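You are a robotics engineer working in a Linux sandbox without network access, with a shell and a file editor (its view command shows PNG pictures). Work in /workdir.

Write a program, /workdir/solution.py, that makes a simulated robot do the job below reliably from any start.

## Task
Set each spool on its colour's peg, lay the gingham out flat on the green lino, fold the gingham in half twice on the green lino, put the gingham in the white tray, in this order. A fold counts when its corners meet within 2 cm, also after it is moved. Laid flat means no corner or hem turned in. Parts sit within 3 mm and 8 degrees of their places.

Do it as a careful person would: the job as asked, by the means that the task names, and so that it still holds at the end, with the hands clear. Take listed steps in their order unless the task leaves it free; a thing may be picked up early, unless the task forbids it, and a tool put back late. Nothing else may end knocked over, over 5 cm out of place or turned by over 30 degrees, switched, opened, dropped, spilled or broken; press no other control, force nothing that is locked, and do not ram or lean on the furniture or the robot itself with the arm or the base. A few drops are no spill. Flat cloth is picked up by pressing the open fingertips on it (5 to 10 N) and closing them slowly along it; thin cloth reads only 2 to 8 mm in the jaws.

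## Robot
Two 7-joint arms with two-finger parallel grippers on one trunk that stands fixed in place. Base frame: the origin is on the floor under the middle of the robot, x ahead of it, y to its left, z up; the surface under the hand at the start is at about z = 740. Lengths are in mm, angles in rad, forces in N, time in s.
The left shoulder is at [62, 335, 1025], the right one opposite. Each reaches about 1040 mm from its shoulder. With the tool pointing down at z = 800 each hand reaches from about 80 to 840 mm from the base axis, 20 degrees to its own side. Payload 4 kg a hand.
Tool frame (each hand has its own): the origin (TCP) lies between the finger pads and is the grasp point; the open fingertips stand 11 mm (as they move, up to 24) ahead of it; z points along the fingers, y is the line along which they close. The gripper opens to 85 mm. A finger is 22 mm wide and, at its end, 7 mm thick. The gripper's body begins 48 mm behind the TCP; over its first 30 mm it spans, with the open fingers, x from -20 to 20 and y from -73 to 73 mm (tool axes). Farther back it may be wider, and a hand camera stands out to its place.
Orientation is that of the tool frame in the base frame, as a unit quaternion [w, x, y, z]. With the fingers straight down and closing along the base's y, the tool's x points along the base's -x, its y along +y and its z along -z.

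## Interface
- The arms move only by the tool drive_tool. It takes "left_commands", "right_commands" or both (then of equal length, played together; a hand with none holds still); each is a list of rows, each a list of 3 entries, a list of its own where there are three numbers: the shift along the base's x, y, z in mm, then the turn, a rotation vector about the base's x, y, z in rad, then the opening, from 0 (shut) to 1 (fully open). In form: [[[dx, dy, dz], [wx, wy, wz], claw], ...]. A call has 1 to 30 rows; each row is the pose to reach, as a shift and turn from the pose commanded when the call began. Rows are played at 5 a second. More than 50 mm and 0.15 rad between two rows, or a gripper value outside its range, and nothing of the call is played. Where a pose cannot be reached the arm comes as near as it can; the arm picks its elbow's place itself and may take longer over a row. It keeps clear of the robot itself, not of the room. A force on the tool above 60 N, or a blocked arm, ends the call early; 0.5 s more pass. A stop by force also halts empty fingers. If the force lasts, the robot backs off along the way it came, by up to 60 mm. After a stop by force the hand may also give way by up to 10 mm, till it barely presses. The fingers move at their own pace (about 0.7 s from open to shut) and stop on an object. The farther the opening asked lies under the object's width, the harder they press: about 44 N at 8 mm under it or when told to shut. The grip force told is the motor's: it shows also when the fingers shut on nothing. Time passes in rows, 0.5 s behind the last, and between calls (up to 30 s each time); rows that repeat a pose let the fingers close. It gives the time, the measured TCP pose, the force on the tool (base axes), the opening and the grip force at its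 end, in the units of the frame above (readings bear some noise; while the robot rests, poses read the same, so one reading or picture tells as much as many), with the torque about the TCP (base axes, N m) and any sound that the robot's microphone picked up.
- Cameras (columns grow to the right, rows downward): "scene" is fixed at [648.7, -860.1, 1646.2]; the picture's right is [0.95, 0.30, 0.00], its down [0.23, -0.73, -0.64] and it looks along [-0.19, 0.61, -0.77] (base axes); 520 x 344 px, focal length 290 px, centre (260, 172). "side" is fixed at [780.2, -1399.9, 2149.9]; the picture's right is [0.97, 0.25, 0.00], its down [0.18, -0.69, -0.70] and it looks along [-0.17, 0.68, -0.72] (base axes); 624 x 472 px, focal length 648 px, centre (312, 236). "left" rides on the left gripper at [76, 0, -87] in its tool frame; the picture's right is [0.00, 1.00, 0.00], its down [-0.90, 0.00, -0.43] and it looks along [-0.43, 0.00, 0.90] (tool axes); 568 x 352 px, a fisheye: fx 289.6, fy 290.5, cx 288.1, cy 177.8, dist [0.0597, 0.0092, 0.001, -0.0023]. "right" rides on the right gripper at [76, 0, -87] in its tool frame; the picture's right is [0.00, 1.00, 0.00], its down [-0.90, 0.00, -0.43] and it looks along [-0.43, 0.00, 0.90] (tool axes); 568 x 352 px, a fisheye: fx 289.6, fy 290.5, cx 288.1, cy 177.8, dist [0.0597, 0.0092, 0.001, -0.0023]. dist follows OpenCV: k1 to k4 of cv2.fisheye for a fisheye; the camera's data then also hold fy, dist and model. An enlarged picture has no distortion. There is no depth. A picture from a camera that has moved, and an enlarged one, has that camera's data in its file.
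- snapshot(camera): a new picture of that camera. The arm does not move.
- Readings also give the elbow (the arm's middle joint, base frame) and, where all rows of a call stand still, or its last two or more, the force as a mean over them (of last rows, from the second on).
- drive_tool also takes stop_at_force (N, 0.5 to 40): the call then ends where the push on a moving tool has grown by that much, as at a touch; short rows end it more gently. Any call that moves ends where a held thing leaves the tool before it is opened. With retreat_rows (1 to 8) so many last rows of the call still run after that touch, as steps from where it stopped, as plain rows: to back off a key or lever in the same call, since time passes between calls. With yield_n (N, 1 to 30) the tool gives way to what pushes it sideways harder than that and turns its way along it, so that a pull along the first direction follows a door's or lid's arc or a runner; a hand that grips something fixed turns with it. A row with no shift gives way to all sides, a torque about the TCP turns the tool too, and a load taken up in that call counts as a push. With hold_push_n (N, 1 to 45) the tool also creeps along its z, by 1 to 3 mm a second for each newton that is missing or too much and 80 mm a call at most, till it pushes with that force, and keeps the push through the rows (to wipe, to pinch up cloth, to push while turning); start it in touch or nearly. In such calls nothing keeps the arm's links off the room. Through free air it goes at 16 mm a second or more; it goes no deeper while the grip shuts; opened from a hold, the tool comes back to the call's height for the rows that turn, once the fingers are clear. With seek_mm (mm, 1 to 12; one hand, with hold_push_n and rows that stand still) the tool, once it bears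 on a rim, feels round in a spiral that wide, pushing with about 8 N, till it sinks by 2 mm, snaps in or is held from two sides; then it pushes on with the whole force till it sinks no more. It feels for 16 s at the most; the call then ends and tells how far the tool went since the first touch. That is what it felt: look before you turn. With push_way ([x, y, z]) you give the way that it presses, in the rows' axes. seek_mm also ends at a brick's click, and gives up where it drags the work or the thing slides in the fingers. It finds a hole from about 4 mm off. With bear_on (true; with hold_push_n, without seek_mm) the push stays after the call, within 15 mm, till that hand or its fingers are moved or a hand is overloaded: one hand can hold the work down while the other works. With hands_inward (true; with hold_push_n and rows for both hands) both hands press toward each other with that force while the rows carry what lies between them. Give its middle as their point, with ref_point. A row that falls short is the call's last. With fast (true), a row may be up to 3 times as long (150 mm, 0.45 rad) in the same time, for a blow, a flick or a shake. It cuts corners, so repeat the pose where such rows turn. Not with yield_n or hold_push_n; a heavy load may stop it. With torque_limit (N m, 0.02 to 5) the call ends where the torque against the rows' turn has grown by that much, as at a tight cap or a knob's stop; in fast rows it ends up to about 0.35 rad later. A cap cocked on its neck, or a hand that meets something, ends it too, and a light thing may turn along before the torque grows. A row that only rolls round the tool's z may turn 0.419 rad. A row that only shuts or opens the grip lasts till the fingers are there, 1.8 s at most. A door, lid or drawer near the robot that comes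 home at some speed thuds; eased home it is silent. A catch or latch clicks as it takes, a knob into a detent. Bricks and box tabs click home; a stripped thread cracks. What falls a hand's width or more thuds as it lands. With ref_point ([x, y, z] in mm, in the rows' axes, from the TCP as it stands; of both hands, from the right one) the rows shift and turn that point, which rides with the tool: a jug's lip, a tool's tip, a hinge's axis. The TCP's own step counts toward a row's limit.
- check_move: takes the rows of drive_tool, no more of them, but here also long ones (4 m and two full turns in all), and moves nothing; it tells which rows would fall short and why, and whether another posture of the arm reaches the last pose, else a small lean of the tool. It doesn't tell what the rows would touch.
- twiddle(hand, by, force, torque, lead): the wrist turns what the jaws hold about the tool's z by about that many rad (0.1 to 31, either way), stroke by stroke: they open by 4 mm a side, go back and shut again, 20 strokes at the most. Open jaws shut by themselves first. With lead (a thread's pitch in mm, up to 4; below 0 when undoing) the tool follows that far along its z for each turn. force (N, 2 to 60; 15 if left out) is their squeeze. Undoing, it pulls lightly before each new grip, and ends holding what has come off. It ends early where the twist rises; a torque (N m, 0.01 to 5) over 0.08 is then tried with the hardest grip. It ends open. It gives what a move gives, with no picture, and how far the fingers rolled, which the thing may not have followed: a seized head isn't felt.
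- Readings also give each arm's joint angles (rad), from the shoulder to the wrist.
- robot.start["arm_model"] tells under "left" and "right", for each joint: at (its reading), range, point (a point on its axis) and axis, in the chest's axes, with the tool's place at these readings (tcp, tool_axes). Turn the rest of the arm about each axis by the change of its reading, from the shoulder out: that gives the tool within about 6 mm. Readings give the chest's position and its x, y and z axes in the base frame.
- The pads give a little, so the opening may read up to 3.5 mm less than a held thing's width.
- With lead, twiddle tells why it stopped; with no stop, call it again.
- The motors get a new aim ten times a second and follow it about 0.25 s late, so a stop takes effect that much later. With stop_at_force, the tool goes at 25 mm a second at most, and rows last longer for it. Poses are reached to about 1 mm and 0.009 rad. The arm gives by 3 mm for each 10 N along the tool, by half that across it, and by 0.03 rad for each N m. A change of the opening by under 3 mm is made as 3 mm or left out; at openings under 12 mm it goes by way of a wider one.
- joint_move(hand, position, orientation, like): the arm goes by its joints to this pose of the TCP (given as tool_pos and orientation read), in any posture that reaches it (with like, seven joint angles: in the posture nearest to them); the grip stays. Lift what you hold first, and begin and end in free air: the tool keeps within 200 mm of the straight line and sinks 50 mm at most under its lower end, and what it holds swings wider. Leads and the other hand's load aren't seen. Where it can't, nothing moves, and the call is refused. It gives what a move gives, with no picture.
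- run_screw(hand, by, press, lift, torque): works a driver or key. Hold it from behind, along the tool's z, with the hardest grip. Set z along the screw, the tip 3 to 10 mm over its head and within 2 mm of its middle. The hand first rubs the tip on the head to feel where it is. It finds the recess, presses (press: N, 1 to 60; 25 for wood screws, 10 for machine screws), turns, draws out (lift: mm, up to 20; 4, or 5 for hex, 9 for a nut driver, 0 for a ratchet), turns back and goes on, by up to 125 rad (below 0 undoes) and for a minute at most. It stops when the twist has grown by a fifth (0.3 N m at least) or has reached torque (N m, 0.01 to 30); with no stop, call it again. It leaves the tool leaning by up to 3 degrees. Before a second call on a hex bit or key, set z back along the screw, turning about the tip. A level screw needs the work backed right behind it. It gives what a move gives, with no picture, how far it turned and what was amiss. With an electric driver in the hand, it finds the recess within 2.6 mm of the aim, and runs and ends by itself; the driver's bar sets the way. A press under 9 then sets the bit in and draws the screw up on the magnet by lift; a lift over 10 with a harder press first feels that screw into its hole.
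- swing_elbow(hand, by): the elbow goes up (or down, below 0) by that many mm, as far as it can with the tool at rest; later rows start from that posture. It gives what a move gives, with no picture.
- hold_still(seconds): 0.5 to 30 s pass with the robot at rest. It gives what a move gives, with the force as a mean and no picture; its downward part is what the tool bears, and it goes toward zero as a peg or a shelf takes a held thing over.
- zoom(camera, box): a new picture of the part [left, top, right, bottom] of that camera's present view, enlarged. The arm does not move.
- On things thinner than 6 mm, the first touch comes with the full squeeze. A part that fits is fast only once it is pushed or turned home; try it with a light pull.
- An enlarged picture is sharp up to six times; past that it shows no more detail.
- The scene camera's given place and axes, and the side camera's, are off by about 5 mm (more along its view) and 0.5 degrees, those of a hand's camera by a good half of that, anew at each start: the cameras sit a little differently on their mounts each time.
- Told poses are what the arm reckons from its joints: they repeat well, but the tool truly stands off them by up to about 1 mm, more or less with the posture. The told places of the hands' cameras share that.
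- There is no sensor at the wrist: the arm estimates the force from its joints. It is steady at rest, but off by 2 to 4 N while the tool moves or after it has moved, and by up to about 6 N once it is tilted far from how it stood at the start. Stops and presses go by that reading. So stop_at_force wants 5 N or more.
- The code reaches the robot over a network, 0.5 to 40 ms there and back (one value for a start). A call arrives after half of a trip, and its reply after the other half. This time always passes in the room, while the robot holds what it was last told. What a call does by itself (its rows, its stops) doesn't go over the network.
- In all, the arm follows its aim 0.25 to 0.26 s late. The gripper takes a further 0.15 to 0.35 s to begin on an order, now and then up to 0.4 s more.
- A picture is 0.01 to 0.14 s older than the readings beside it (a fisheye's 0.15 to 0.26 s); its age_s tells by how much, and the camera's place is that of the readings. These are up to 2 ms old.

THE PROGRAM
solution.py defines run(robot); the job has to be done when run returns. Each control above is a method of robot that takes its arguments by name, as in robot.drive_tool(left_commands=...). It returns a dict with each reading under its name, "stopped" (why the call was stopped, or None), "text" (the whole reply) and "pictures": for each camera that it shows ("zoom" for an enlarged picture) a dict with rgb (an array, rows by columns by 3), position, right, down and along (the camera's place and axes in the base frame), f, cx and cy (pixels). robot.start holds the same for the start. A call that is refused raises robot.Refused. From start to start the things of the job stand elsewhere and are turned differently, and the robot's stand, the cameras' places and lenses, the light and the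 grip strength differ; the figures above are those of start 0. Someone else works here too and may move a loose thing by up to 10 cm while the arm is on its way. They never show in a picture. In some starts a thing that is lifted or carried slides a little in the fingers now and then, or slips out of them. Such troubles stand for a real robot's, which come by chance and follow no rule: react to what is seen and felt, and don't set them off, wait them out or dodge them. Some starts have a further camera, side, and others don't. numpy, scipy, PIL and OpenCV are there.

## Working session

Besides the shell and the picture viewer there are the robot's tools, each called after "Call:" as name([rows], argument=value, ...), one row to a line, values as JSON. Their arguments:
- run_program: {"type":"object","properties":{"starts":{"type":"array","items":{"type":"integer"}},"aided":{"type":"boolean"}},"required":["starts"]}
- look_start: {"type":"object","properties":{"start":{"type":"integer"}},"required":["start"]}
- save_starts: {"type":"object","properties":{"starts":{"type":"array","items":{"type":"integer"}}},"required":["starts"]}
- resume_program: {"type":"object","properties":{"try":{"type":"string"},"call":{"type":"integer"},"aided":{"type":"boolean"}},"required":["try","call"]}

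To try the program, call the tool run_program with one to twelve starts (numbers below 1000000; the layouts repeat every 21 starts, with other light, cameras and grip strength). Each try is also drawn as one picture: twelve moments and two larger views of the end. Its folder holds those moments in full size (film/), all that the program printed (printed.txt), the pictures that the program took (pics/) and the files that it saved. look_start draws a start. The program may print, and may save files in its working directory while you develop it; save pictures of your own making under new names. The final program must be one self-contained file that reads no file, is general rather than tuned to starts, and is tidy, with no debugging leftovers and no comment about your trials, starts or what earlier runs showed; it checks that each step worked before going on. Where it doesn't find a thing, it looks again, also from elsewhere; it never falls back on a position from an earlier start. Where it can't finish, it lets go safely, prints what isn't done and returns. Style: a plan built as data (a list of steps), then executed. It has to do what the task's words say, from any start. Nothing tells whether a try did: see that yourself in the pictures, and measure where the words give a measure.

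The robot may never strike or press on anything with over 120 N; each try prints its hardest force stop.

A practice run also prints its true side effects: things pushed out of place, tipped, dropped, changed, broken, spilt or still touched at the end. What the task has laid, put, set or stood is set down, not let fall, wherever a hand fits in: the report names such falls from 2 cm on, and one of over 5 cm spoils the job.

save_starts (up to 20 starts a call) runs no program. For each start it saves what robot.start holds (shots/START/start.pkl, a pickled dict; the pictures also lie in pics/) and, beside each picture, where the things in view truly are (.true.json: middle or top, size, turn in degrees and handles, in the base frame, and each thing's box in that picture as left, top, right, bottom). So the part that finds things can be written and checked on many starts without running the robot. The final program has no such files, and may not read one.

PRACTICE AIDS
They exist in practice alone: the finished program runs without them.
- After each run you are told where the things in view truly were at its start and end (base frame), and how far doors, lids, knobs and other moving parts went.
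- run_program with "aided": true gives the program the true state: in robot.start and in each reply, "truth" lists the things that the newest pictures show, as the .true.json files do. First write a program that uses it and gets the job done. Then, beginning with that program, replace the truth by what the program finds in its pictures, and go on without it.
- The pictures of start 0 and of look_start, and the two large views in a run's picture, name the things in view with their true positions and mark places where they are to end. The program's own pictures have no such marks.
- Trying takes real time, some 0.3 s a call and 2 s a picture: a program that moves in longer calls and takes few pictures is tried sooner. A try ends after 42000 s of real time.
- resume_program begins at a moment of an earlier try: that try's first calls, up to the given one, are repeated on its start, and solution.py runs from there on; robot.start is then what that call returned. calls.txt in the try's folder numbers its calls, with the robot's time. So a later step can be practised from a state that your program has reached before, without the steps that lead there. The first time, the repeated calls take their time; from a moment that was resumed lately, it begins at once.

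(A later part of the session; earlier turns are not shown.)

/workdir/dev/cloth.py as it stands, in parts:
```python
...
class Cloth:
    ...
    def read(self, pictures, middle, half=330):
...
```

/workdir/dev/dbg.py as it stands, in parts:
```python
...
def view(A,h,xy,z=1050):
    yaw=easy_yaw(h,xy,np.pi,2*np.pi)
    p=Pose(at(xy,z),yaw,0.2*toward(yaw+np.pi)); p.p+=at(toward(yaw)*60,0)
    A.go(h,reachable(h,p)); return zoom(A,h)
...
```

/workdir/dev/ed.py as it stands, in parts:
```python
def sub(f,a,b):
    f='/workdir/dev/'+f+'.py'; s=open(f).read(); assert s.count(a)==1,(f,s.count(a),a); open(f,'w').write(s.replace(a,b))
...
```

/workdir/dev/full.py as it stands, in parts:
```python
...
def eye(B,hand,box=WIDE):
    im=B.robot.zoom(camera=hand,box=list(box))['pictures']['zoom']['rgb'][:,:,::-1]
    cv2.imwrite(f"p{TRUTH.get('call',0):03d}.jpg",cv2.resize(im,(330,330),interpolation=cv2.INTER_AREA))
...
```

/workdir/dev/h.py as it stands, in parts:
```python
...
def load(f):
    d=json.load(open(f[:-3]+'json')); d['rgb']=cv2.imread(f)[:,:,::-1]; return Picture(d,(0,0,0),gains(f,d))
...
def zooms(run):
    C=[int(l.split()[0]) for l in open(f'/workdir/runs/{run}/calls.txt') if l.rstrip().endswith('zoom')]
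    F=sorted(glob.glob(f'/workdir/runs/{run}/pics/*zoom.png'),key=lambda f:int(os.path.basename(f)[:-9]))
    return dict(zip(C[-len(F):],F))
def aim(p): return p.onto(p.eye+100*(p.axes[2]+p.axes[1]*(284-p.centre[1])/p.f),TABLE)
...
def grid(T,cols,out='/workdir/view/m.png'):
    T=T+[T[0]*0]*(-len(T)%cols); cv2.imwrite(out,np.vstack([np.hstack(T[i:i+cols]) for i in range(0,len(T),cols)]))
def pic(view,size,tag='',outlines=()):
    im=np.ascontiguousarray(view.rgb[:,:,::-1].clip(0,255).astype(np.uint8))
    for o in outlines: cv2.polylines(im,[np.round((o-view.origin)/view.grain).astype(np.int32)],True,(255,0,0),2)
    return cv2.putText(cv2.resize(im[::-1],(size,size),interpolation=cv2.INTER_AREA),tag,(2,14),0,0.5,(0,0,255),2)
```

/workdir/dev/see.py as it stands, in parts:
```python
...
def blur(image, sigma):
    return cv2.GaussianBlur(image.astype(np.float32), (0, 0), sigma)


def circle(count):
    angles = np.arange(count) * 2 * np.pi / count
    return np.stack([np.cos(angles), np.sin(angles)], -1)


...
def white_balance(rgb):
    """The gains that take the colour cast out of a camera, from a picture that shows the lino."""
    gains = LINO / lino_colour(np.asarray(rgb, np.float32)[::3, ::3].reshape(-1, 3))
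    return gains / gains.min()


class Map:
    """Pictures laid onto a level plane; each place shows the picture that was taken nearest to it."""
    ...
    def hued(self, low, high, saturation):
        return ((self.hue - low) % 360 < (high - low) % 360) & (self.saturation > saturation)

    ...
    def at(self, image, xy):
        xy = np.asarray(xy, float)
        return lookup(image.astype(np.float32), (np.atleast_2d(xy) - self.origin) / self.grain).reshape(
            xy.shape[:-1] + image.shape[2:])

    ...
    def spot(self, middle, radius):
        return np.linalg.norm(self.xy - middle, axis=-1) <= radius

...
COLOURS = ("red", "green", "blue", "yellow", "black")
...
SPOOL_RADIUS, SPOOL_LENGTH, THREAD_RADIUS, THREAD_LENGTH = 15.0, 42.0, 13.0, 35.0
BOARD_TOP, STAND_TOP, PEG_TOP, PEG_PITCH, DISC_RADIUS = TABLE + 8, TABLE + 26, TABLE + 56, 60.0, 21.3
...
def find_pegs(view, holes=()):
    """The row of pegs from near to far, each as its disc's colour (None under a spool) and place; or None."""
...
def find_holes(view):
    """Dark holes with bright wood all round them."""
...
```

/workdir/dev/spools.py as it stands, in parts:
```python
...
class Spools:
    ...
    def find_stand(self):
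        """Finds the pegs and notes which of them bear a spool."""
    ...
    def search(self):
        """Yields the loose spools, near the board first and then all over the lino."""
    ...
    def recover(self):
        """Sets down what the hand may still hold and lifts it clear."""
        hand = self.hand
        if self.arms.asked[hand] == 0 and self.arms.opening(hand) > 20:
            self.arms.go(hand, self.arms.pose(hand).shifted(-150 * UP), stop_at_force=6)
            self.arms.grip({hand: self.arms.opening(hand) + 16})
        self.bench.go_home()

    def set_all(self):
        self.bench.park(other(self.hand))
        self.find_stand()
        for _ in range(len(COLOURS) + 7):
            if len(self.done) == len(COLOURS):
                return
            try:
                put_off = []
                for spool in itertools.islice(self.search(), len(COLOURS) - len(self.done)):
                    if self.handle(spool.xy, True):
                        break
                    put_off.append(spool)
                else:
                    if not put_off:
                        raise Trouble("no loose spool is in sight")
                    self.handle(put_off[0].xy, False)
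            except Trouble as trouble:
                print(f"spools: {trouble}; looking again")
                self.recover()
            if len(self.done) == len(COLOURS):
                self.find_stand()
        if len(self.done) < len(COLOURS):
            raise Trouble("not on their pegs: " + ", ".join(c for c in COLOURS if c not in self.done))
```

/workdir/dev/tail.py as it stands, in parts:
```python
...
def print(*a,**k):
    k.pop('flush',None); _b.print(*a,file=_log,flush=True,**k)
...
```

```bash
cd /workdir && for s in 154 157 158; do echo "## $s"; sed -n '1,/== make room/p' runs/227_start$s/log.txt | cut -c1-170 | head -50; done; cat dev/h.py; sed -n '/^def find_holes/,/^def find_lying/p' dev/see.py
```

```text
## 154
[0 t0] == look the table over
[21 t52] == set each spool on its peg
[30 t64] spool [358.7 141.2] None yello T0 z769.0 err[0.7 0.2] peg yaw 2.62 lean 0.25 w 44 room 30.7
[41 t78] seated yellow [ 0.2 -0.6  0. ]
[49 t86] spool [299.3 155.1] None blue  T0 z769.0 err[0.3 0.1] peg yaw 2.36 lean 0.25 w 44 room 31.1
[60 t101] seated blue [-0.4  0.5 13.3]
[68 t109] spool [436.5 149.3] None red l T0 z769.0 err[0.5 0.3] peg yaw 2.88 lean 0.25 w 44 room 30.3
[79 t124] seated red [0.5 0.3 0. ]
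[87 t134] spool [503.5 157.1] None black T0 z769.0 err[0.5 0.1] peg yaw 2.62 lean 0.25 w 44 room 28.2
[98 t150] seated black [-0.2  1.   0.4]
[109 t164] spool [574.3  89.6] 99 green T90 z754.0 err[ 2.3 -0.4] stand yaw 1.73 lean 0.52 w 42 room 29.6
[115 t170] spool [573.8  89.6] 96 green T90 z754.0 err[ 1.8 -0.4] stand yaw 1.68 lean 0.52 w 42 room 31.0
[127 t194] spool [585.9   2.4] None green T0 z761.0 err[ 0.9 -0.6] peg yaw 2.62 lean 0.25 w 44 room 141.6
[138 t209] seated green [ 0.1 -0.4  0.2]
spools: a spool is no longer where it was seen; looking again
spools: a spool is out of reach; looking again
spools: a spool is no longer where it was seen; looking again
spools: a spool is out of reach; looking again
spools: a spool is out of reach; looking again
spools: a spool is out of reach; looking again
spools: a spool is no longer where it was seen; looking again
could not set each spool on its peg: not on their pegs: red
[376 t518] == set each spool on its peg
[379 t523] == make room on the lino
## 157
[0 t0] == look the table over
[21 t49] == set each spool on its peg
[30 t61] spool [313.1 276.5] None yello T0 z769.0 err[0.1 0.5] peg yaw 2.62 lean 0.25 w 44 room 9.5
spools: the fingers met something; looking again
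[41 t78] spool [339.  292.8] None yello T0 z769.0 err[-0.  -0.2] peg yaw 2.09 lean 0.25 w 44 room -0.2
[44 t81] spool [376.9 278.1] None black T0 z769.0 err[-0.1  0.1] peg yaw 2.62 lean 0.25 w 44 room 7.4
[55 t96] seated black [-0.2  0.7  0.2]
[63 t104] spool [338.7 292.8] None yello T0 z769.0 err[-0.3 -0.2] peg yaw 1.57 lean 0.25 w 44 room 10.9
[74 t123] seated yellow [0.7 0.  0.3]
[82 t132] spool [477.5 268.5] None red l T0 z769.0 err[0.5 0.5] peg yaw 1.83 lean 0.25 w 44 room 28.6
[93 t148] seated red [0.2 0.4 0.4]
[101 t156] spool [296.4 191. ] 84 blue  T90 z754.0 err[0.4 1. ] stand yaw 1.47 lean 0.52 w 42 room 17.2
[107 t162] spool [296.4 191.2] 84 blue  T90 z754.0 err[0.4 1.2] stand yaw 1.47 lean 0.52 w 42 room 15.2
[119 t188] spool [499.5  51.3] None blue  T0 z761.0 err[0.5 0.3] peg yaw 2.62 lean 0.25 w 44 room 79.4
[130 t203] seated blue [-0.  -0.2  0. ]
[141 t216] spool [580.1 189.4] 99 green T90 z754.0 err[2.1 0.4] stand yaw 1.73 lean 0.52 w 42 room 31.5
[147 t222] spool [580.1 189.4] 99 green T90 z754.0 err[2.1 0.4] stand yaw 1.73 lean 0.52 w 42 room 31.3
[151 t233]   NOT OK {'left': (array([590., 103., 866.]), 3.58, array([-0., -0.]), array([587., 135., 863.]), 2.83, [0.234, 0.894, -0.456, 1.176, 0.529, 1.312, -0.429])} s
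spools: stopped in row 13 (left hand): the held thing left the tool; the commanded pose is now the measured one; looking again
[163 t247] spool [646.7 239. ] 141 green T90 z754.0 err[-1.3 -2. ] lay yaw 2.46 lean 0 w 42 room 10.0
[169 t253] spool [646.8 239.6] 141 green T90 z754.0 err[-1.2 -1.4] lay yaw 2.46 lean 0 w 42 room 10.3
[179 t274] spool [637.1  77.5] 66 green T90 z754.0 err[ 2.1 -0.5] stand yaw 1.15 lean 0.52 w 42 room 109.4
[191 t299] spool [635.5  78.8] None green T180 z761.0 err[ 0.5 -0.2] peg yaw 2.36 lean 0.25 w 44 room 92.4
[202 t317] seated green [ 0.1 -0.   0.7]
[207 t324] == make room on the lino
## 158
[0 t0] == look the table over
[21 t52] == set each spool on its peg
[30 t63] spool [456.1 125.2] None yello T0 z769.0 err[-0.9  1.2] peg yaw 2.62 lean 0.25 w 44 room 12.6
[41 t79] seated yellow [ 0.1 -0.1 -0.6]
[49 t88] spool [523.2 114.6] None black T0 z769.0 err[-0.8  1.6] peg yaw 2.09 lean 0.25 w 44 room 29.4
spools: the fingers missed the spool; looking again
[62 t110] spool [461.4 121.7] None black T0 z769.0 err[-0.6  1.7] peg yaw 1.83 lean 0.25 w 44 room 28.8
[73 t130] seated black [ 0.2 -0.8 -0.3]
[81 t138] spool [456.5  45.3] 84 blue  T90 z754.0 err[-1.5  1.3] stand yaw 1.47 lean 0.52 w 42 room 27.8
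[87 t143] spool [456.4  45.3] 84 blue  T90 z754.0 err[-1.6  1.3] stand yaw 1.47 lean 0.52 w 42 room 27.8
[96 t165] untwist left [0.243, 0.902, -1.314, 1.187, 0.866, 1.614, -1.436]
[101 t176] spool [456.8 -45.4] None blue  T0 z761.0 err[-0.2  1.6] peg yaw 2.36 lean 0.25 w 44 room 79.5
[112 t193] seated blue [-0.7  0.4 -0.3]
[123 t204] spool [604.9  46. ] 81 red l T90 z754.0 err[-1.1  2. ] stand yaw 1.41 lean 0.52 w 42 room 25.0
[129 t209] spool [605.   45.8] 81 red l T90 z754.0 err[-1.   1.8] stand yaw 1.41 lean 0.52 w 42 room 25.7
[141 t234] spool [569.8 -51.5] None red l T0 z761.0 err[-1.2  1.5] peg yaw 3.14 lean 0.25 w 44 room 68.5
[152 t249] seated red [-0.   0.5  0. ]
[163 t261] spool [673.2 111.1] 6 green T90 z754.0 err[-0.8 -0.9] lay yaw 3.25 lean 0 w 42 room 12.2
[169 t268] spool [673.3 112. ] 6 green T90 z754.0 err[-0.7 -0. ] lay yaw 3.25 lean 0 w 42 room 12.2
[179 t286] spool [567.5 -49.5] 54 green T90 z754.0 err[-3.5  3.5] stand yaw 0.94 lean 0.52 w 42 room 71.7
[191 t311] spool [570.  -51.1] None green T180 z761.0 err[-1.   1.9] peg yaw 3.14 lean 0.25 w 44 room 71.9
[202 t327] seated green [ 0.7  0.4 -0.4]
[207 t334] == make room on the lino
import sys,json,glob,cv2,os,re,numpy as np
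src=''.join(open(f'/workdir/dev/{n}.py').read() for n in 'motion see seecloth bench spools tray cloth fold'.split()); exec(src)
np.set_printoptions(precision=2,suppress=True,linewidth=170)
def load(f):
    d=json.load(open(f[:-3]+'json')); d['rgb']=cv2.imread(f)[:,:,::-1]; return Picture(d,(0,0,0),gains(f,d))
def gains(f,d): return white_balance(d['rgb'])
def zooms(run):
    C=[int(l.split()[0]) for l in open(f'/workdir/runs/{run}/calls.txt') if l.rstrip().endswith('zoom')]
    F=sorted(glob.glob(f'/workdir/runs/{run}/pics/*zoom.png'),key=lambda f:int(os.path.basename(f)[:-9]))
    return dict(zip(C[-len(F):],F))
def aim(p): return p.onto(p.eye+100*(p.axes[2]+p.axes[1]*(284-p.centre[1])/p.f),TABLE)
def maps(run,kind='v'):
    Z=zooms(run)
    for f in sorted(glob.glob(f'/workdir/runs/{run}/{kind}[0-9]*.jpg')):
        n=int(os.path.basename(f)[1:-4]); size=cv2.imread(f).shape[0]
        if n not in Z or size>700: continue
        P=[load(Z[k]) for k in ((n-2,n) if size==660 else (n,)) if k in Z]
        yield n,P,np.mean([aim(p) for p in P],0),size/2
def grid(T,cols,out='/workdir/view/m.png'):
    T=T+[T[0]*0]*(-len(T)%cols); cv2.imwrite(out,np.vstack([np.hstack(T[i:i+cols]) for i in range(0,len(T),cols)]))
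def pic(view,size,tag='',outlines=()):
    im=np.ascontiguousarray(view.rgb[:,:,::-1].clip(0,255).astype(np.uint8))
    for o in outlines: cv2.polylines(im,[np.round((o-view.origin)/view.grain).astype(np.int32)],True,(255,0,0),2)
    return cv2.putText(cv2.resize(im[::-1],(size,size),interpolation=cv2.INTER_AREA),tag,(2,14),0,0.5,(0,0,255),2)
def find_holes(view):
    """Dark holes with bright wood all round them."""
    light = blur(view.rgb[..., 0], 1.0 / view.grain)
    ring = [view.xy + 9 * way for way in circle(12)]
    dimmest = np.min([view.at(light, xy) for xy in ring], 0)
    wood = view.seen & (view.warmth > 0.08) & ~view.hued(44, 72, 0.33)
    wooden = np.all([view.at(wood, xy) > 0.5 for xy in ring], 0)
    holes = []
    for outline in view.outlines(wooden & (light < 0.62 * dimmest) & (dimmest > 0.75 * view.ground[..., 0])):
        middle = outline.mean(0)
        depth = np.clip(0.75 * view.at(dimmest, middle) - light, 0, None) * view.spot(middle, 6.5)
        spread = np.linalg.eigvalsh(np.cov(view.xy[depth > 0].T)) if (depth > 0).sum() > 8 else [0, 1]
        if 18 < (depth > 0).sum() * view.grain ** 2 < 95 and spread[0] > 0.4 * spread[1]:
            holes.append((view.xy * depth[..., None]).sum((0, 1)) / depth.sum())
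    return holes


def find_lying(view):
```

```bash
cd /workdir && sed -n '1,/^def find_holes/p' dev/see.py; cat > dev/t1.py <<'E'
exec(open('/workdir/dev/h.py').read())
Z=zooms('227_start154'); T=[]
for n in sorted(Z):
    if 138<n<148 or 376<n<381:
        p=load(Z[n]); a=aim(p); v=Map([p],STAND_TOP+SPOOL_LENGTH,a,260); h=find_holes(v); r=find_pegs(Map([p],STAND_TOP,a,300,1.5),h)
        print(n,np.round(h).tolist(),r and [x[0] for x in r]); T.append(pic(v,600,str(n)))
grid(T[:3],3)
E
python3 dev/t1.py
```

```text
# ---------------------------------------------------------------- pictures

TABLE = 740.0
LINO = np.array([121.0, 145.0, 120.0])
CAMERA_AXES = np.array([[0, 1, 0], [-0.9025, 0, -0.4306], [-0.4306, 0, 0.9025]])
ABOVE_FINGERS, WIDE, FINGERTIPS = (168, 0, 408, 240), (112, 0, 464, 352), (144, 64, 432, 352)


def lookup(image, pixels):
    """The image's values at these (column, row) places."""
    pixels = np.asarray(pixels, np.float32)
    grid = pixels.reshape(-1, pixels.shape[-2], 2)
    values = cv2.remap(image, grid, None, cv2.INTER_LINEAR, borderMode=cv2.BORDER_REPLICATE)
    return values.reshape(pixels.shape[:-1] + image.shape[2:])


def blur(image, sigma):
    return cv2.GaussianBlur(image.astype(np.float32), (0, 0), sigma)


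def circle(count):
    angles = np.arange(count) * 2 * np.pi / count
    return np.stack([np.cos(angles), np.sin(angles)], -1)


def lattice(*ranges):
    return np.stack(np.meshgrid(*ranges, indexing="ij"), -1).reshape(-1, len(ranges))


class Picture:
    """An enlarged picture of a hand's camera, which truly sits off its told place by offset."""

    def __init__(self, shot, offset, gains, shut=False):
        self.rgb = np.minimum(shot["rgb"] * gains, 255).astype(np.float32)
        self.axes = np.array([shot["right"], shot["down"], shot["along"]])
        self.eye = np.array(shot["position"]) + np.array(offset) @ self.axes
        self.f, self.centre, self.shut = shot["f"], np.array([shot["cx"], shot["cy"]]), shut

    def sample(self, points):
        """The colours at these points, and whether each shows in the picture clear of the fingers."""
        seen_from = (points - self.eye) @ self.axes.T
        slopes = seen_from[..., :2] / np.maximum(seen_from[..., 2:], 1)
        pixels = slopes * self.f + self.centre
        inside = np.all((pixels > 1) & (pixels < len(self.rgb) - 2), -1)
        aside, down = abs(slopes[..., 0]), slopes[..., 1]
        clear = (down < 0.11) | ((aside > 0.06 + 0.6 * down if self.shut else aside < 0.27) & (down < 0.55))
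        return lookup(self.rgb, pixels), inside & clear

    def onto(self, point, z):
        """Where the line of sight through this point crosses the height z."""
        ray = point - self.eye
        return (self.eye + ray * (z - self.eye[2]) / ray[2])[:2]


def camera_offset(picture):
    """How far a hand's camera sits off its told place (its own axes), from the outline of the open pads."""
    half, tip, face = 11.3, 9.7, 42.6
    edge = [((x, face, tip), (0, 0, 1)) for x in np.linspace(-7, 7, 8)]
    edge += [((-half, face, z), (-1, 0, 0)) for z in np.linspace(tip - 24, tip - 4, 8)]
    edge += [((half, face + y, tip), (0.3, 0, 0.3)) for y in np.linspace(0.5, 2.5, 6)]
    points, outward = np.concatenate([edge, np.array(edge) * [1, -1, 1]]).transpose(1, 0, 2)
    light = np.log(blur(picture.rgb[..., 1], 1.5) + 10)

    def light_at(places, offsets):
        seen = ((places - CAMERA_AT) @ CAMERA_AXES.T)[None] - offsets[:, None]
        return lookup(light, seen[..., :2] / seen[..., 2:] * picture.f + picture.centre)

    best = np.zeros(3)
    for span, count, step in ((9, 29, 2.5), (1.5, 13, 1.2), (0.5, 11, 1.0)):
        offsets = best + lattice(*[np.linspace(-span, span, count)] * 3)
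        contrast = light_at(points + step * outward, offsets) - light_at(points - step * outward, offsets)
        best = offsets[np.clip(contrast, -0.2, 0.6).mean(1).argmax()]
    return best


def lino_colour(*samples):
    """The lino's colour in the first of these sets of colours that shows enough of it."""
    for rgb in samples:
        red, green, blue = rgb.T
        greenish = (green > 0.54 * (red + blue)) & (abs(red / (green + 1) - 0.85) < 0.23) & (abs(blue / (green + 1) - 0.8) < 0.17)
        if (greenish & (green > 40)).sum() > 0.03 * len(rgb):
            return np.median(rgb[greenish & (green > 40)], 0)
    return LINO


def white_balance(rgb):
    """The gains that take the colour cast out of a camera, from a picture that shows the lino."""
    gains = LINO / lino_colour(np.asarray(rgb, np.float32)[::3, ::3].reshape(-1, 3))
    return gains / gains.min()


class Map:
    """Pictures laid onto a level plane; each place shows the picture that was taken nearest to it."""

    def __init__(self, pictures, z, middle, half, grain=1.0):
        self.z, self.grain, self.origin = z, grain, np.array(middle[:2], float) - half
        xs, ys = (self.origin[i] + np.arange(0, 2 * np.broadcast_to(half, 2)[i], grain) for i in (0, 1))
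        self.xy = np.stack(np.meshgrid(xs, ys), -1)
        points = np.dstack([self.xy, np.full(self.xy.shape[:2], z)])
        self.rgb, best = np.zeros(points.shape, np.float32), np.full(points.shape[:2], np.inf)
        ground = np.ones_like(self.rgb)
        for picture in pictures:
            rgb, seen = picture.sample(points)
            far = np.linalg.norm(points - picture.eye, axis=-1)
            better = seen & (far < best)
            self.rgb[better], best[better] = rgb[better], far[better]
            ground[better] = lino_colour(rgb[seen][::7], picture.rgb[::5, ::5].reshape(-1, 3))
        self.seen = np.isfinite(best)
        self.rgb = blur(self.rgb, 0.7) + 1
        self.hue, self.saturation, self.light = cv2.split(cv2.cvtColor(self.rgb, cv2.COLOR_RGB2HSV))
        self.ground = blur(ground, 0.7) + 1
        tint = np.log(self.rgb / self.ground)
        self.shade = np.exp(tint[..., 1])
        glare = (self.rgb[..., 0] > 248) | ((self.rgb[..., 0] > 215) & (self.shade > 1.26))
        self.warmth = np.maximum(tint[..., 0] - tint[..., 1], np.where(glare, 0.2, -np.inf)).astype(np.float32)
        self.lino = self.seen & self.hued(65, 195, 0.05) & (self.warmth < 0.11) & (self.shade > 0.3)

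    def hued(self, low, high, saturation):
        return ((self.hue - low) % 360 < (high - low) % 360) & (self.saturation > saturation)

    def colour(self, name):
        """Where the map shows this colour of thread or disc."""
        return self.seen & {
            "red": self.hued(335, 14, 0.35),
            "green": self.hued(95, 165, 0.3) & (self.warmth < -0.17),
            "blue": self.hued(200, 250, 0.35),
            "yellow": self.hued(39, 72, 0.4),
            "black": (self.saturation < 0.25) & (self.shade < 0.72) & (self.warmth > 0.08),
        }[name]

    def at(self, image, xy):
        xy = np.asarray(xy, float)
        return lookup(image.astype(np.float32), (np.atleast_2d(xy) - self.origin) / self.grain).reshape(
            xy.shape[:-1] + image.shape[2:])

    def distance(self, mask):
        """How far each place is from the mask."""
        return np.minimum(cv2.distanceTransform((~mask).astype(np.uint8), cv2.DIST_L2, 5), 1e4) * self.grain

    def grown(self, mask, by):
        return self.distance(mask) <= by if by > 0 else self.distance(~mask) > -by

    def box(self, middle, way, half_length, half_width):
        offset = self.xy - middle
        return (abs(offset @ way) <= half_length) & (abs(offset @ across(way)) <= half_width)

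    def spot(self, middle, radius):
        return np.linalg.norm(self.xy - middle, axis=-1) <= radius

    def outlines(self, mask):
        """The outline of each patch in the mask, the largest first."""
        found, _ = cv2.findContours(mask.astype(np.uint8), cv2.RETR_EXTERNAL, cv2.CHAIN_APPROX_NONE)
        return [self.origin + c[:, 0] * self.grain for c in sorted(found, key=cv2.contourArea, reverse=True)]

    def filled(self, outline):
        mask = np.zeros(self.seen.shape, np.uint8)
        cv2.fillPoly(mask, [np.round((outline - self.origin) / self.grain).astype(np.int32)], 1)
        return mask > 0

    def gingham(self, wood=False):
        """Where the map shows cloth with orange and pale checks; where wood is known to lie, only well inside the checks."""
        warm = self.seen & (self.warmth > 0.11) & (self.shade > 0.35)
        orange = warm & self.hued(8, 36, 0.2) & (self.saturation > blur(self.saturation, 9 / self.grain) + 0.12)
        pale = warm & (self.shade > 0.9) & (self.saturation < blur(self.saturation, 9 / self.grain) - 0.08)
        checked = np.minimum(blur(orange, 12 / self.grain), blur(pale, 12 / self.grain)) > 0.07
        core = self.grown(self.grown(checked & warm, -14), 14)
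        cloth = warm & self.grown(core, 14) & (self.grown(core, -10) | np.logical_not(wood))
        return np.any([self.filled(outline) for outline in self.outlines(cloth)] + [np.zeros_like(cloth)], 0)


def area(outline):
    return cv2.contourArea(outline.astype(np.float32))


def hull(outline):
    return cv2.convexHull(outline.astype(np.float32))[:, 0].astype(float)


def centroid(outline):
    moments = cv2.moments(outline.astype(np.float32))
    return np.array([moments["m10"], moments["m01"]]) / max(moments["m00"], 1e-6)


# ---------------------------------------------------------------- finding pegs and spools

COLOURS = ("red", "green", "blue", "yellow", "black")
THREAD_TINTS = {"red": (0.85, -0.2), "green": (-0.42, -0.5), "blue": (-0.28, 0.42), "yellow": (0.27, -0.95),
                "black": (0.03, -0.12)}
SPOOL_RADIUS, SPOOL_LENGTH, THREAD_RADIUS, THREAD_LENGTH = 15.0, 42.0, 13.0, 35.0
BOARD_TOP, STAND_TOP, PEG_TOP, PEG_PITCH, DISC_RADIUS = TABLE + 8, TABLE + 26, TABLE + 56, 60.0, 21.3


def find_disc(picture, near):
    """The middle of the disc that lies about there, whatever its colour; None if there is none."""
    view = Map([picture], STAND_TOP, near, 50, 0.5)
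    lab = cv2.cvtColor(view.rgb / 256, cv2.COLOR_RGB2Lab) * np.float32([0.4, 1, 1])
    best = np.array(near, float)
    for span, step, gap in ((20, 1.0, 1.8), (1.2, 0.2, 0.8)):
        middles = best + lattice(*[np.arange(-span, span + 0.1, step)] * 2)
        inner, outer = (view.at(lab, middles[:, None] + (DISC_RADIUS + r) * circle(48)) for r in (-gap, gap))
        edge = np.linalg.norm(inner - outer, axis=-1)
        index = np.minimum(edge, 12 if step == 1 else 40).mean(1).argmax()
        best = middles[index]
    return best if np.median(edge[index]) > 4 else None


def find_discs(view):
    """The coloured discs that lie bare, each as its colour and middle."""
    discs = []
    for name in COLOURS[:-1]:
        washed_out = view.seen & view.hued(52, 72, 0.28) & (name == "yellow")
        for outline in view.outlines(view.grown(view.colour(name) | washed_out, 1.5))[:9]:
            middle, radius = cv2.minEnclosingCircle(outline.astype(np.float32))
            if abs(radius - DISC_RADIUS - 1) < 4.5 and area(hull(outline)) > 0.72 * np.pi * radius ** 2:
                discs.append((name, np.array(middle)))
    return discs


def find_pegs(view, holes=()):
    """The row of pegs from near to far, each as its disc's colour (None under a spool) and place; or None."""
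    marks, black = [(None, hole) for hole in holes] + find_discs(view), view.colour("black")
    best, least = None, 0.25
    for (_, a), (_, b) in itertools.permutations(marks, 2):
        if abs(norm(b - a) - PEG_PITCH) > 5 or b[0] < a[0]:
            continue
        for first in range(len(COLOURS) - 1):
            slots = a + np.outer(np.arange(len(COLOURS)) - first, PEG_PITCH * unit(b - a))
            hits = [next((mark for mark in marks if norm(mark[1] - slot) < 10), None) for slot in slots]
            seen = [i for i, hit in enumerate(hits) if hit]
            if len(seen) < len(COLOURS) - 1:
                continue
            pitch, start = np.polyfit(seen, [hits[i][1] for i in seen], 1)
            row = [(hit[0] if hit else "black", start + i * pitch) for i, hit in enumerate(hits)]
            fit = min([1.0] + [view.at(black, p + 17 * circle(24)).mean() - view.at(black, p + 26 * circle(24)).mean()
                               for name, p in row if name == "black"])
            if fit > least:
                best, least = row, fit
    return best


class Spool:
    """A standing spool's top, or a lying spool's middle and axis."""

    def __init__(self, xy, axis=None):
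        self.xy, self.axis = np.array(xy, float), axis

    def footprint(self, view, margin=0.0):
        if self.axis is None:
            return view.spot(self.xy, SPOOL_RADIUS + margin)
        return view.box(self.xy, self.axis, SPOOL_LENGTH / 2 + margin, SPOOL_RADIUS + margin)


def find_holes(view):
143 [[440.0, 245.0], [557.0, 245.0], [381.0, 243.0], [500.0, 244.0], [323.0, 244.0]] [None, None, None, None, None]
146 [[438.0, 242.0], [380.0, 241.0], [322.0, 242.0]] None
379 [[557.0, 245.0], [440.0, 245.0], [500.0, 244.0], [382.0, 244.0], [323.0, 244.0]] [None, None, None, None, None]
```

View /workdir/view/m.png

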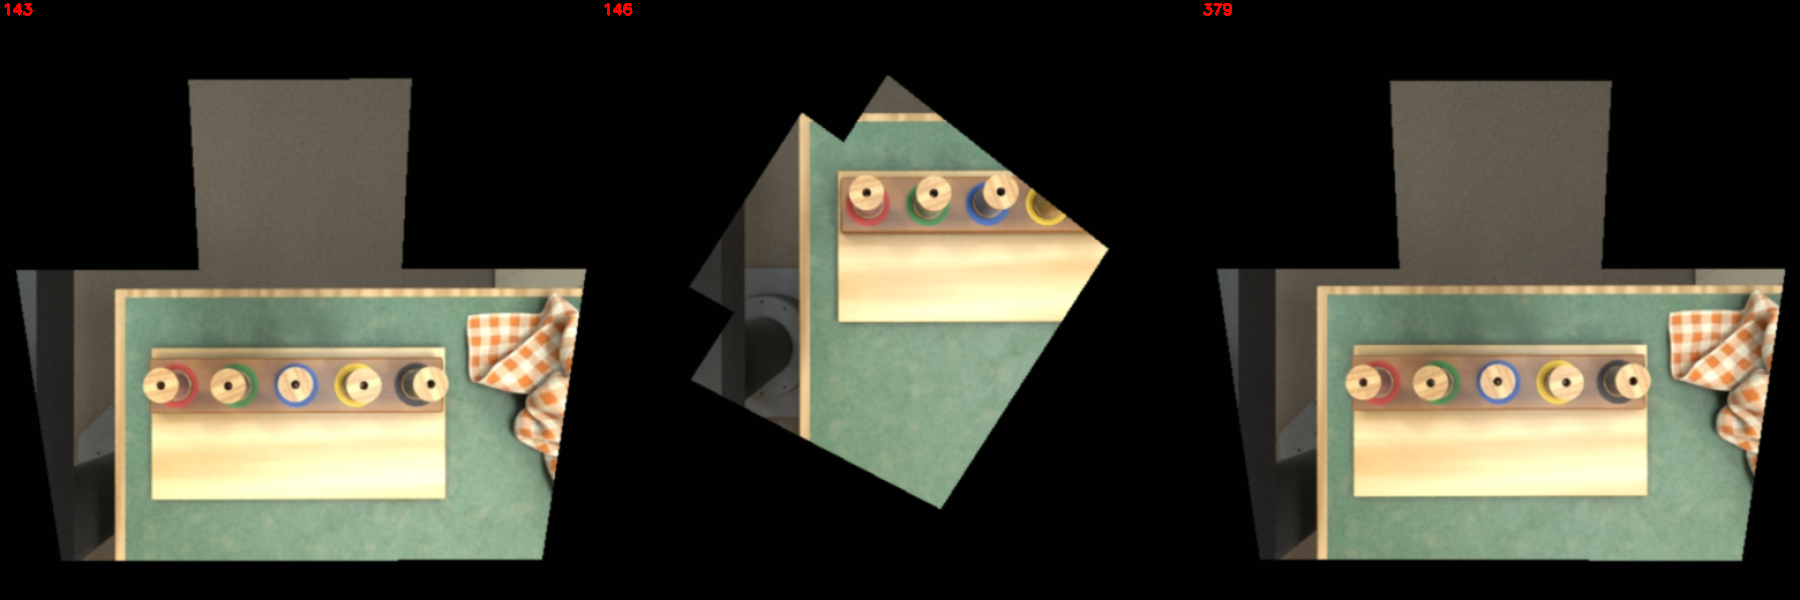

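```bash
cd /workdir && cat > dev/t1.py <<'E'
exec(open('/workdir/dev/h.py').read())
def stats(view):
    light = blur(view.rgb[..., 0], 1.0 / view.grain)
    ring = [view.xy + 9 * way for way in circle(12)]
    dimmest = np.min([view.at(light, xy) for xy in ring], 0)
    out=[]
    for h in sorted(find_holes(view),key=lambda h:h[0]):
        depth = np.clip(0.75 * view.at(dimmest, h) - light, 0, None) * view.spot(h, 6.5)
        r=h+9*circle(12); sp=np.linalg.eigvalsh(np.cov(view.xy[depth > 0].T))
        out.append(f"a{(depth>0).sum()} w{view.at(view.warmth,r).min():.2f} hue{view.at(view.hue,r).max():.0f}/{view.at(view.saturation,r).max():.2f} r{sp[0]/sp[1]:.2f}")
    return out
for s in range(148,160):
    run=f'227_start{s}'; Z=zooms(run); L=open(f'/workdir/runs/{run}/log.txt').read()
    n=int(re.search(r'\[(\d+) t\d+\] == make room',L).group(1)); 
    f0=Z[min(Z)]; G=white_balance(cv2.imread(f0)[:,:,::-1]); gains=lambda f,d:G
    for n in [n]+[143]*(s==154):
        p=load(Z[n]); a=aim(p); v=Map([p],STAND_TOP+SPOOL_LENGTH,a,260); r=find_pegs(Map([p],STAND_TOP,a,300,1.5),find_holes(v)); print(s,n,stats(v),r and [x[0] for x in r])
E
python3 dev/t1.py
```

```text
148 128 ['a45 w0.35 hue38/0.45 r0.82', 'a50 w0.38 hue36/0.47 r0.90', 'a46 w0.34 hue38/0.40 r0.78', 'a47 w0.31 hue40/0.39 r0.76', 'a50 w0.31 hue42/0.42 r0.86'] [None, None, None, None, None]
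149 144 ['a44 w0.27 hue45/0.43 r0.82', 'a47 w0.29 hue42/0.44 r0.81', 'a49 w0.24 hue48/0.40 r0.87', 'a49 w0.22 hue50/0.34 r0.90', 'a47 w0.22 hue52/0.37 r1.00'] [None, None, None, None, None]
150 131 ['a46 w0.33 hue38/0.45 r0.75', 'a46 w0.35 hue37/0.46 r0.75', 'a47 w0.30 hue40/0.40 r0.89', 'a46 w0.28 hue42/0.38 r0.75', 'a50 w0.29 hue42/0.41 r0.89'] [None, None, None, None, None]
151 186 ['a46 w0.24 hue49/0.45 r0.91', 'a51 w0.27 hue45/0.45 r0.93', 'a51 w0.27 hue45/0.45 r0.93', 'a49 w0.26 hue47/0.40 r0.92', 'a46 w0.20 hue59/0.38 r0.91', 'a47 w0.20 hue57/0.39 r1.00'] [None, None, None, None, None]
152 180 ['a46 w0.31 hue40/0.50 r0.75', 'a46 w0.36 hue36/0.50 r0.88', 'a47 w0.29 hue41/0.44 r0.76', 'a50 w0.21 hue51/0.40 r0.86', 'a53 w0.28 hue42/0.40 r0.90'] [None, None, None, None, None]
153 146 ['a47 w0.24 hue49/0.44 r0.84', 'a50 w0.27 hue45/0.45 r0.90', 'a56 w0.21 hue54/0.38 r0.98', 'a48 w0.20 hue59/0.35 r0.77', 'a55 w0.20 hue60/0.38 r0.81'] [None, None, None, None, None]
154 379 ['a44 w0.28 hue45/0.45 r0.92', 'a44 w0.28 hue45/0.45 r0.92', 'a43 w0.34 hue39/0.46 r0.75', 'a50 w0.24 hue49/0.40 r0.86', 'a48 w0.22 hue52/0.36 r0.91', 'a48 w0.21 hue54/0.40 r0.79'] [None, None, None, None, None]
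154 143 ['a45 w0.25 hue50/0.45 r0.80', 'a45 w0.29 hue44/0.46 r0.86', 'a45 w0.29 hue44/0.46 r0.86', 'a50 w0.21 hue54/0.40 r0.90', 'a48 w0.20 hue57/0.35 r0.79', 'a48 w0.20 hue60/0.39 r0.79', 'a48 w0.20 hue60/0.39 r0.79'] [None, None, None, None, None]
155 128 ['a42 w0.36 hue35/0.46 r0.78', 'a44 w0.38 hue34/0.46 r0.82', 'a45 w0.35 hue35/0.41 r0.80', 'a43 w0.31 hue38/0.40 r0.90', 'a45 w0.33 hue37/0.42 r0.85'] [None, None, None, None, None]
156 147 ['a44 w0.26 hue45/0.43 r0.80', 'a42 w0.30 hue40/0.45 r0.90', 'a47 w0.24 hue45/0.38 r0.80', 'a46 w0.20 hue52/0.33 r0.92', 'a49 w0.21 hue52/0.36 r0.94'] [None, None, None, None, None]
157 207 ['a43 w0.35 hue38/0.46 r0.84', 'a48 w0.37 hue37/0.45 r0.79', 'a43 w0.32 hue40/0.40 r0.85', 'a45 w0.29 hue44/0.36 r0.81', 'a48 w0.30 hue43/0.39 r0.99'] [None, None, None, None, None]
158 207 ['a46 w0.38 hue36/0.47 r0.75', 'a52 w0.41 hue34/0.46 r1.00', 'a51 w0.35 hue36/0.42 r0.93', 'a50 w0.33 hue38/0.40 r1.00', 'a48 w0.33 hue39/0.43 r0.92'] [None, None, None, None, None]
159 160 ['a47 w0.33 hue40/0.44 r0.79', 'a53 w0.34 hue38/0.46 r0.77', 'a53 w0.28 hue43/0.39 r0.92', 'a55 w0.31 hue39/0.36 r0.93', 'a52 w0.28 hue44/0.40 r0.96'] [None, None, None, None, None]
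```

```bash
cd /workdir && cat dev/ed.py && cat > dev/t1.py <<'E'
exec(open('/workdir/dev/h.py').read())
src=open('/workdir/dev/see.py').read(); a=src.index('def find_holes'); b=src.index('def find_lying')
exec(src[a:b].replace('find_holes','all_holes').replace(' & ~view.hued(44, 72, 0.33)',''))
for s in (149,151,153,154,156,157):
    run=f'227_start{s}'; Z=zooms(run); L=open(f'/workdir/runs/{run}/log.txt').read()
    N=min(int(re.search(r'\[(\d+) t\d+\] == make room',L).group(1)),207)
    f0=Z[min(Z)]; G=white_balance(cv2.imread(f0)[:,:,::-1]); gains=lambda f,d:G; out=[]
    for n in sorted(Z):
        if not 21<n<=N: continue
        p=load(Z[n])
        if p.eye[2]<1000: continue
        a=aim(p); v=Map([p],STAND_TOP+30,a,200); y=v.hued(44,72,.33)
        for h in all_holes(v):
            r=h+9*circle(12); fr=(v.at(y,r)>.5).mean()
            if fr>0: out.append((n,np.round(h).astype(int).tolist(),round(float(fr),2),round(float(v.at(v.saturation,r).mean()),2)))
    print(s,len(out),sorted(out,key=lambda o:-o[2])[:9])
E
python3 dev/t1.py
```

```text
def sub(f,a,b):
    f='/workdir/dev/'+f+'.py'; s=open(f).read(); assert s.count(a)==1,(f,s.count(a),a); open(f,'w').write(s.replace(a,b))
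def between(f,a,b,new):
    f='/workdir/dev/'+f+'.py'; s=open(f).read(); i=s.index(a); j=s.index(b,i) if b else len(s); open(f,'w').write(s[:i]+new+s[j:])
149 0 []
151 5 [(108, [458, 303], 0.25, 0.34), (49, [246, 151], 0.17, 0.43), (64, [246, 151], 0.17, 0.44), (27, [246, 155], 0.08, 0.46), (79, [246, 151], 0.08, 0.45)]
153 1 [(146, [385, 299], 0.08, 0.41)]
154 19 [(24, [361, 144], 0.17, 0.4), (24, [304, 157], 0.17, 0.44), (87, [502, 245], 0.17, 0.38), (143, [319, 244], 0.17, 0.41), (194, [501, 241], 0.17, 0.32), (49, [430, 148], 0.08, 0.33), (68, [441, 247], 0.08, 0.4), (84, [443, 246], 0.08, 0.38), (103, [442, 246], 0.08, 0.34)]
156 0 []
157 0 []
```

```bash
cd /workdir && python3 - <<'E'
exec(open('dev/ed.py').read())
sub('see','''    wood = view.seen & (view.warmth > 0.08) & ~view.hued(44, 72, 0.33)
    wooden = np.all([view.at(wood, xy) > 0.5 for xy in ring], 0)
''','''    warm, yellow = (np.mean([view.at(mask, xy) > 0.5 for xy in ring], 0)
                    for mask in (view.seen & (view.warmth > 0.08), view.hued(44, 72, 0.33)))
    wooden = (warm == 1) & (yellow < 0.45)
''')
sub('spools','''                self.recover()
            if len(self.done) == len(COLOURS):
''','''                self.recover()
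                self.find_stand()
            if len(self.done) == len(COLOURS):
''')
E
for d in runs/227_start* runs/105_start*; do echo -n "${d##*start}: "; grep -h "  sheet\|smoothed\|\] trailed\|== fold the" $d/log.txt | sed 's/.*smoothed l\[\([0-9]\).*/s\1/; s/.*trailed.*/t/; s/.*sheet.*\] \([0-9.]*\) \([0-9.]*\)/\2(\1)/; s/.*== fold.*/FLAT|/' | sed 's/^0\././; s/\.[0-9])/)/' | tr '\n' ' ' | cut -c1-520; echo; done
```

```text
148: .162(37) t t .399(23) t .909(17) [293 t524] smoothed [[717, -152, 746], [716, 198, 741], [343, 203, 741], [342, -153, 745]] 0.98 1.042(2) FLAT| .221(20) .221(17) .221(14) .221(19) .221(16) .223(15) .22(21) .22(18) .22(17) .223(18) .221(18) .221(17) .222(19) .221(20) .221(17) .22(18) .225(14) .22(19) .221(17) .221(19) .222(19) .221(18) 

149: .275(34) t .916(7) [236 t393] smoothed [[343, -194, 741], [693, -190, 741], [694, 178, 741], [341, 182, 744]] 0.97 1.042(4) FLAT| 

150: .265(40) t t .413(20) t t .41(77) t .563(9) t .902(10) [342 t658] smoothed [[709, -290, 742], [709, 61, 741], [338, 66, 741], [340, -285, 798]] 0.99 1.027(4) FLAT| .246(10) .249(12) .253(13) .247(11) .246(10) .246(10) .247(11) .248(11) .248(11) .248(11) .251(13) .247(12) .247(11) .247(11) .248(11) .248(11) .247(11) .25(12) 

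151: .168(29) t t .333(30) t .415(22) t .604(11) t .406(377) t .961(39) [416 t747] smoothed [[695, 127, 743], [340, 126, 745], [342, -246, 743], [695, -240, 746]] 0.98 1.032(3) FLAT| t .392(11) t .61(23) t .462(22) t .911(5) [605 t1124] smoothed [[714, 108, 741], [703, -239, 741], [337, -230, 741], [341, 114, 741]] 0.95 .994(6) [627 t1162] smoothed [[672, 119, 741], [675, -234, 741], [307, -236, 741], [320, 106, 741]] 0.97 1.028(12) [649 t1200] smoothed [[676, 118, 741], [676, -237, 741], [308, -237, 741], [306, 117, 74

152: .269(52) t t .399(14) .402(15) t t .228(36) t t .313(43) t .767(9) [409 t772] smoothed [[334, -344, 742], [688, -346, 744], [691, 19, 742], [342, 25, 743]] 0.97 1.016(6) FLAT| 

153: .286(69) t .432(5254) [238 t395] smoothed [[343, -280, 744], [678, -218, 770], [651, 131, 745], [299, 93, 741]] 0.98 1.03(10) [260 t430] smoothed [[333, -228, 744], [677, -233, 752], [691, 140, 745], [341, 146, 741]] 0.99 1.035(5) FLAT| .247(10) .247(10) .246(10) .248(10) .248(10) .246(12) .247(10) .247(10) .248(11) .247(10) .246(12) .248(10) .248(10) .246(10) .248(10) .245(12) .247(12) .248(10) .248(10) .247(10) .247(10) .247(11) .247(11) .245(11) .248(10) 

154: .211(22) t .855(28) [487 t736] smoothed [[717, 87, 741], [717, -267, 741], [355, -265, 743], [342, 88, 741]] 0.98 1.035(4) FLAT| .253(17) .252(18) .252(18) .252(19) .251(18) .251(17) .254(19) .251(21) .251(22) .252(18) .251(18) .252(18) .255(21) .251(21) .253(18) .252(17) 

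155: .306(32) t t .751(29) [217 t371] smoothed [[511, 83, 741], [677, -217, 741], [342, -76, 747], [467, 147, 746]] 0.63 .681(25) [239 t409] smoothed [[718, 143, 741], [713, -208, 741], [347, -200, 742], [372, 89, 741]] 0.91 .968(18) [261 t447] smoothed [[678, 128, 741], [677, -223, 741], [303, -225, 742], [305, 127, 741]] 0.99 1.029(5) FLAT| 

156: .318(34) t .592(81) [246 t437] smoothed [[695, 144, 741], [706, -206, 741], [343, -224, 741], [350, 130, 741]] 0.95 .985(6) [268 t475] smoothed [[676, 126, 741], [671, -228, 741], [304, -233, 741], [302, 123, 742]] 0.98 1.031(5) FLAT| 

157: .079(11) t t .482(20) t .898(24) [381 t700] smoothed [[345, 201, 745], [347, -155, 743], [717, -154, 743], [690, 165, 766]] 0.99 1.028(27) [403 t738] smoothed [[347, 198, 744], [345, -158, 743], [716, -158, 743], [690, 163, 768]] 0.98 1.03(25) [425 t776] smoothed [[343, 198, 744], [345, -158, 743], [715, -158, 743], [689, 164, 767]] 1.0 1.036(27) [447 t810] smoothed [[342, 198, 744], [346, -160, 743], [716, -158, 743], [689, 163, 767]] 0.99 1.034(27) [469 t848] smoothed [[344, 199, 744], [348, -159, 743], [717, -15

158: .276(42) t t .672(37) t .915(9) [360 t656] smoothed [[692, -336, 746], [337, -326, 741], [340, 38, 741], [693, 36, 741]] 0.98 1.017(4) FLAT| .279(22) t .626(30) .629(28) t .728(21) [532 t1000] smoothed [[340, -321, 741], [690, -289, 741], [663, 73, 745], [341, 44, 758]] 0.95 .991(10) [554 t1039] smoothed [[327, -332, 741], [679, -327, 742], [680, 42, 742], [330, 34, 755]] 0.97 1.03(7) FLAT| t .381(61) t .48(13) [666 t1252] smoothed [[375, -17, 748], [339, 36, 741], [345, -324, 741], [404, -277, 749]] 0.51 .535(12) 

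159: .274(36) t .901(7) [268 t442] smoothed [[340, -189, 741], [693, -188, 741], [696, 182, 741], [341, 185, 744]] 0.98 1.039(3) FLAT| 

136: .085(13) t t t .465(117) t .892(17) [321 t617] smoothed [[343, -167, 741], [697, -159, 741], [693, 208, 741], [340, 207, 741]] 1.0 1.036(5) FLAT| .304(40) t .589(22) [450 t868] smoothed [[693, -173, 741], [339, -162, 743], [342, 201, 743], [694, 198, 741]] 0.95 .998(11) [472 t902] smoothed [[675, -166, 741], [322, -165, 744], [321, 210, 743], [675, 206, 742]] 1.0 1.042(4) FLAT| .281(30) t .548(18) t .39(134) t .775(10) t .422(158) t 

137: .27(39) t t .679(16) [314 t561] smoothed [[342, 0, 741], [696, -7, 741], [681, -282, 741], [395, -261, 742]] 0.78 .824(17) [337 t608] smoothed [[328, -1, 741], [679, -11, 741], [642, -263, 746], [340, -367, 741]] 0.87 .911(12) [360 t655] smoothed [[347, 38, 741], [674, 76, 775], [644, -164, 749], [683, 54, 746]] 0.38 .402(20) t .693(20) t .956(18) .943(29) t .351(50) t .801(8) t .337(47) t .901(12) [631 t1261] smoothed [[693, 31, 741], [341, 38, 741], [341, -334, 741], [689, -330, 751]] 0.97 1.026(5) FLAT| .312(94)

138: .275(39) t .572(16) t .395(73) .394(68) t .627(18) t .649(25) [415 t803] smoothed [[718, -186, 741], [717, 159, 741], [344, 169, 741], [376, -161, 747]] 0.97 1.006(23) [437 t843] smoothed [[675, -179, 741], [676, 174, 741], [303, 182, 741], [318, -157, 751]] 0.98 1.02(13) [459 t882] smoothed [[674, -181, 741], [675, 172, 741], [303, 178, 741], [319, -160, 751]] 0.98 1.019(13) [481 t920] smoothed [[674, -181, 741], [673, 172, 741], [300, 177, 741], [317, -162, 751]] 0.98 1.02(13) [503 t958] smoothed [[666, -178, 741

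139: .329(42) t .411(33) t .938(10) [315 t576] smoothed [[687, -299, 741], [334, -282, 741], [341, 77, 741], [697, 74, 744]] 0.97 1.025(6) [337 t614] smoothed [[680, -294, 741], [325, -292, 741], [325, 80, 741], [679, 82, 742]] 1.0 1.047(3) FLAT| .288(25) t .403(44) [453 t838] smoothed [[562, -116, 741], [365, -279, 758], [553, -40, 741], [345, 67, 742]] 0.39 .409(73) t .885(29) [537 t1013] smoothed [[339, -293, 742], [696, -291, 741], [696, 79, 742], [342, 83, 741]] 1.0 1.044(4) FLAT| .366(70) t .935(49) [665 t1254] sm

140: .299(32) t .746(20) [322 t545] smoothed [[339, -173, 741], [343, 180, 741], [717, 175, 741], [712, -175, 741]] 1.0 1.042(5) FLAT| .315(79) t .899(17) [444 t796] smoothed [[714, -176, 751], [712, 173, 744], [345, 183, 741], [344, -174, 741]] 0.99 1.039(5) FLAT| .308(39) t .56(21) [573 t1037] smoothed [[347, -172, 741], [349, 184, 741], [717, 177, 741], [715, -175, 741]] 0.99 1.035(3) FLAT| .35(37) t t .373(60) t t .278(26) t t .878(17) 

141: .292(54) t t .761(5) [232 t402] smoothed [[694, -216, 741], [341, -221, 741], [322, 131, 743], [654, 151, 746]] 0.93 .965(8) [254 t440] smoothed [[678, -239, 741], [324, -234, 742], [328, 142, 741], [657, 134, 746]] 0.96 1.004(7) [276 t478] smoothed [[698, -244, 741], [344, -245, 742], [341, 132, 741], [694, 128, 748]] 1.0 1.038(3) FLAT| .368(112) t .838(38) t .402(37) t .54(19) t .519(17) t t .459(62) t t t .406(31) t t .225(27) t .317(27) t t .263(41) t t 

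142: .285(55) t t .852(10) [292 t532] smoothed [[354, 158, 741], [343, -183, 741], [716, -187, 742], [706, 160, 750]] 0.96 1.014(8) [314 t571] smoothed [[345, 160, 741], [356, -193, 741], [675, -184, 741], [645, 144, 749]] 0.88 .917(5) [336 t609] smoothed [[336, 162, 741], [333, -183, 741], [684, -188, 741], [672, 160, 754]] 0.93 .975(9) [358 t648] smoothed [[318, 176, 749], [355, -173, 741], [674, -185, 741], [674, 152, 751]] 0.9 .947(5) [380 t682] smoothed [[339, 163, 744], [337, -178, 741], [682, -213, 741], [693, 13

143: .274(43) t t t .456(51) t t .255(14) t t .662(14) [389 t759] smoothed [[620, 31, 763], [307, -43, 741], [457, -226, 741], [602, -303, 746]] 0.7 .736(16) [411 t797] smoothed [[609, 20, 750], [307, -83, 742], [470, -270, 741], [633, -310, 744]] 0.72 .756(19) [433 t832] smoothed [[689, 22, 757], [369, -29, 742], [490, -249, 741], [637, -316, 747]] 0.69 .723(19) [455 t867] smoothed [[689, 30, 752], [350, -40, 742], [489, -269, 741], [631, -324, 742]] 0.73 .777(18) [478 t903] smoothed [[691, -25, 753], [344, 4, 741], [3

144: .263(46) t t .883(6) [247 t425] smoothed [[716, -272, 743], [713, 80, 741], [344, 83, 741], [343, -270, 741]] 1.0 1.026(7) FLAT| 

145: .262(46) t t .695(16) [232 t412] smoothed [[695, -129, 745], [340, -130, 741], [375, 225, 741], [681, 242, 741]] 0.89 .945(10) [254 t451] smoothed [[679, -155, 741], [325, -157, 741], [324, 216, 743], [677, 216, 741]] 1.0 1.04(3) FLAT| .53(9) t .602(12) t .416(82) t .861(30) .852(32) t .442(29) t .719(24) .756(29) t .406(42) t t .6(12) .622(12) t .867(16) [660 t1320] smoothed [[334, -152, 743], [650, -114, 757], [694, 217, 745], [340, 218, 741]] 0.98 1.027(29) [682 t1357] smoothed [[340, -153, 743], [658, -111, 759

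146: .266(53) t t .668(55) [345 t618] smoothed [[374, -189, 741], [418, 164, 742], [595, 101, 775], [633, -176, 754]] 0.71 .755(10) [367 t654] smoothed [[343, -226, 741], [326, 124, 741], [677, 164, 741], [708, -186, 742]] 0.96 1.012(7) FLAT| .283(14) t t .253(33) t .23(48) t .937(18) .992(26) [569 t1055] smoothed [[343, 134, 742], [334, -184, 741], [680, -249, 747], [708, 102, 741]] 0.95 1.002(15) [591 t1095] smoothed [[305, 132, 741], [314, -207, 761], [674, -224, 744], [673, 132, 741]] 0.99 1.039(12) [613 t1134] smoo

147: .273(31) t t .42(87) t .107(15) t t .115(13) t t .672(104) [449 t870] smoothed [[341, -236, 742], [682, -217, 758], [696, 139, 747], [342, 136, 744]] 0.99 .827(142) [471 t909] smoothed [[342, -235, 743], [684, -215, 758], [695, 142, 748], [340, 138, 745]] 0.98 .76(153) [493 t948] smoothed [[341, -234, 743], [683, -212, 758], [690, 146, 747], [336, 138, 744]] 0.98 .566(12) t .705(143) [561 t1087] smoothed [[685, -241, 742], [377, -219, 741], [340, 136, 741], [692, 130, 741]] 0.95 .812(143) [583 t1123] smoothed [[656
```

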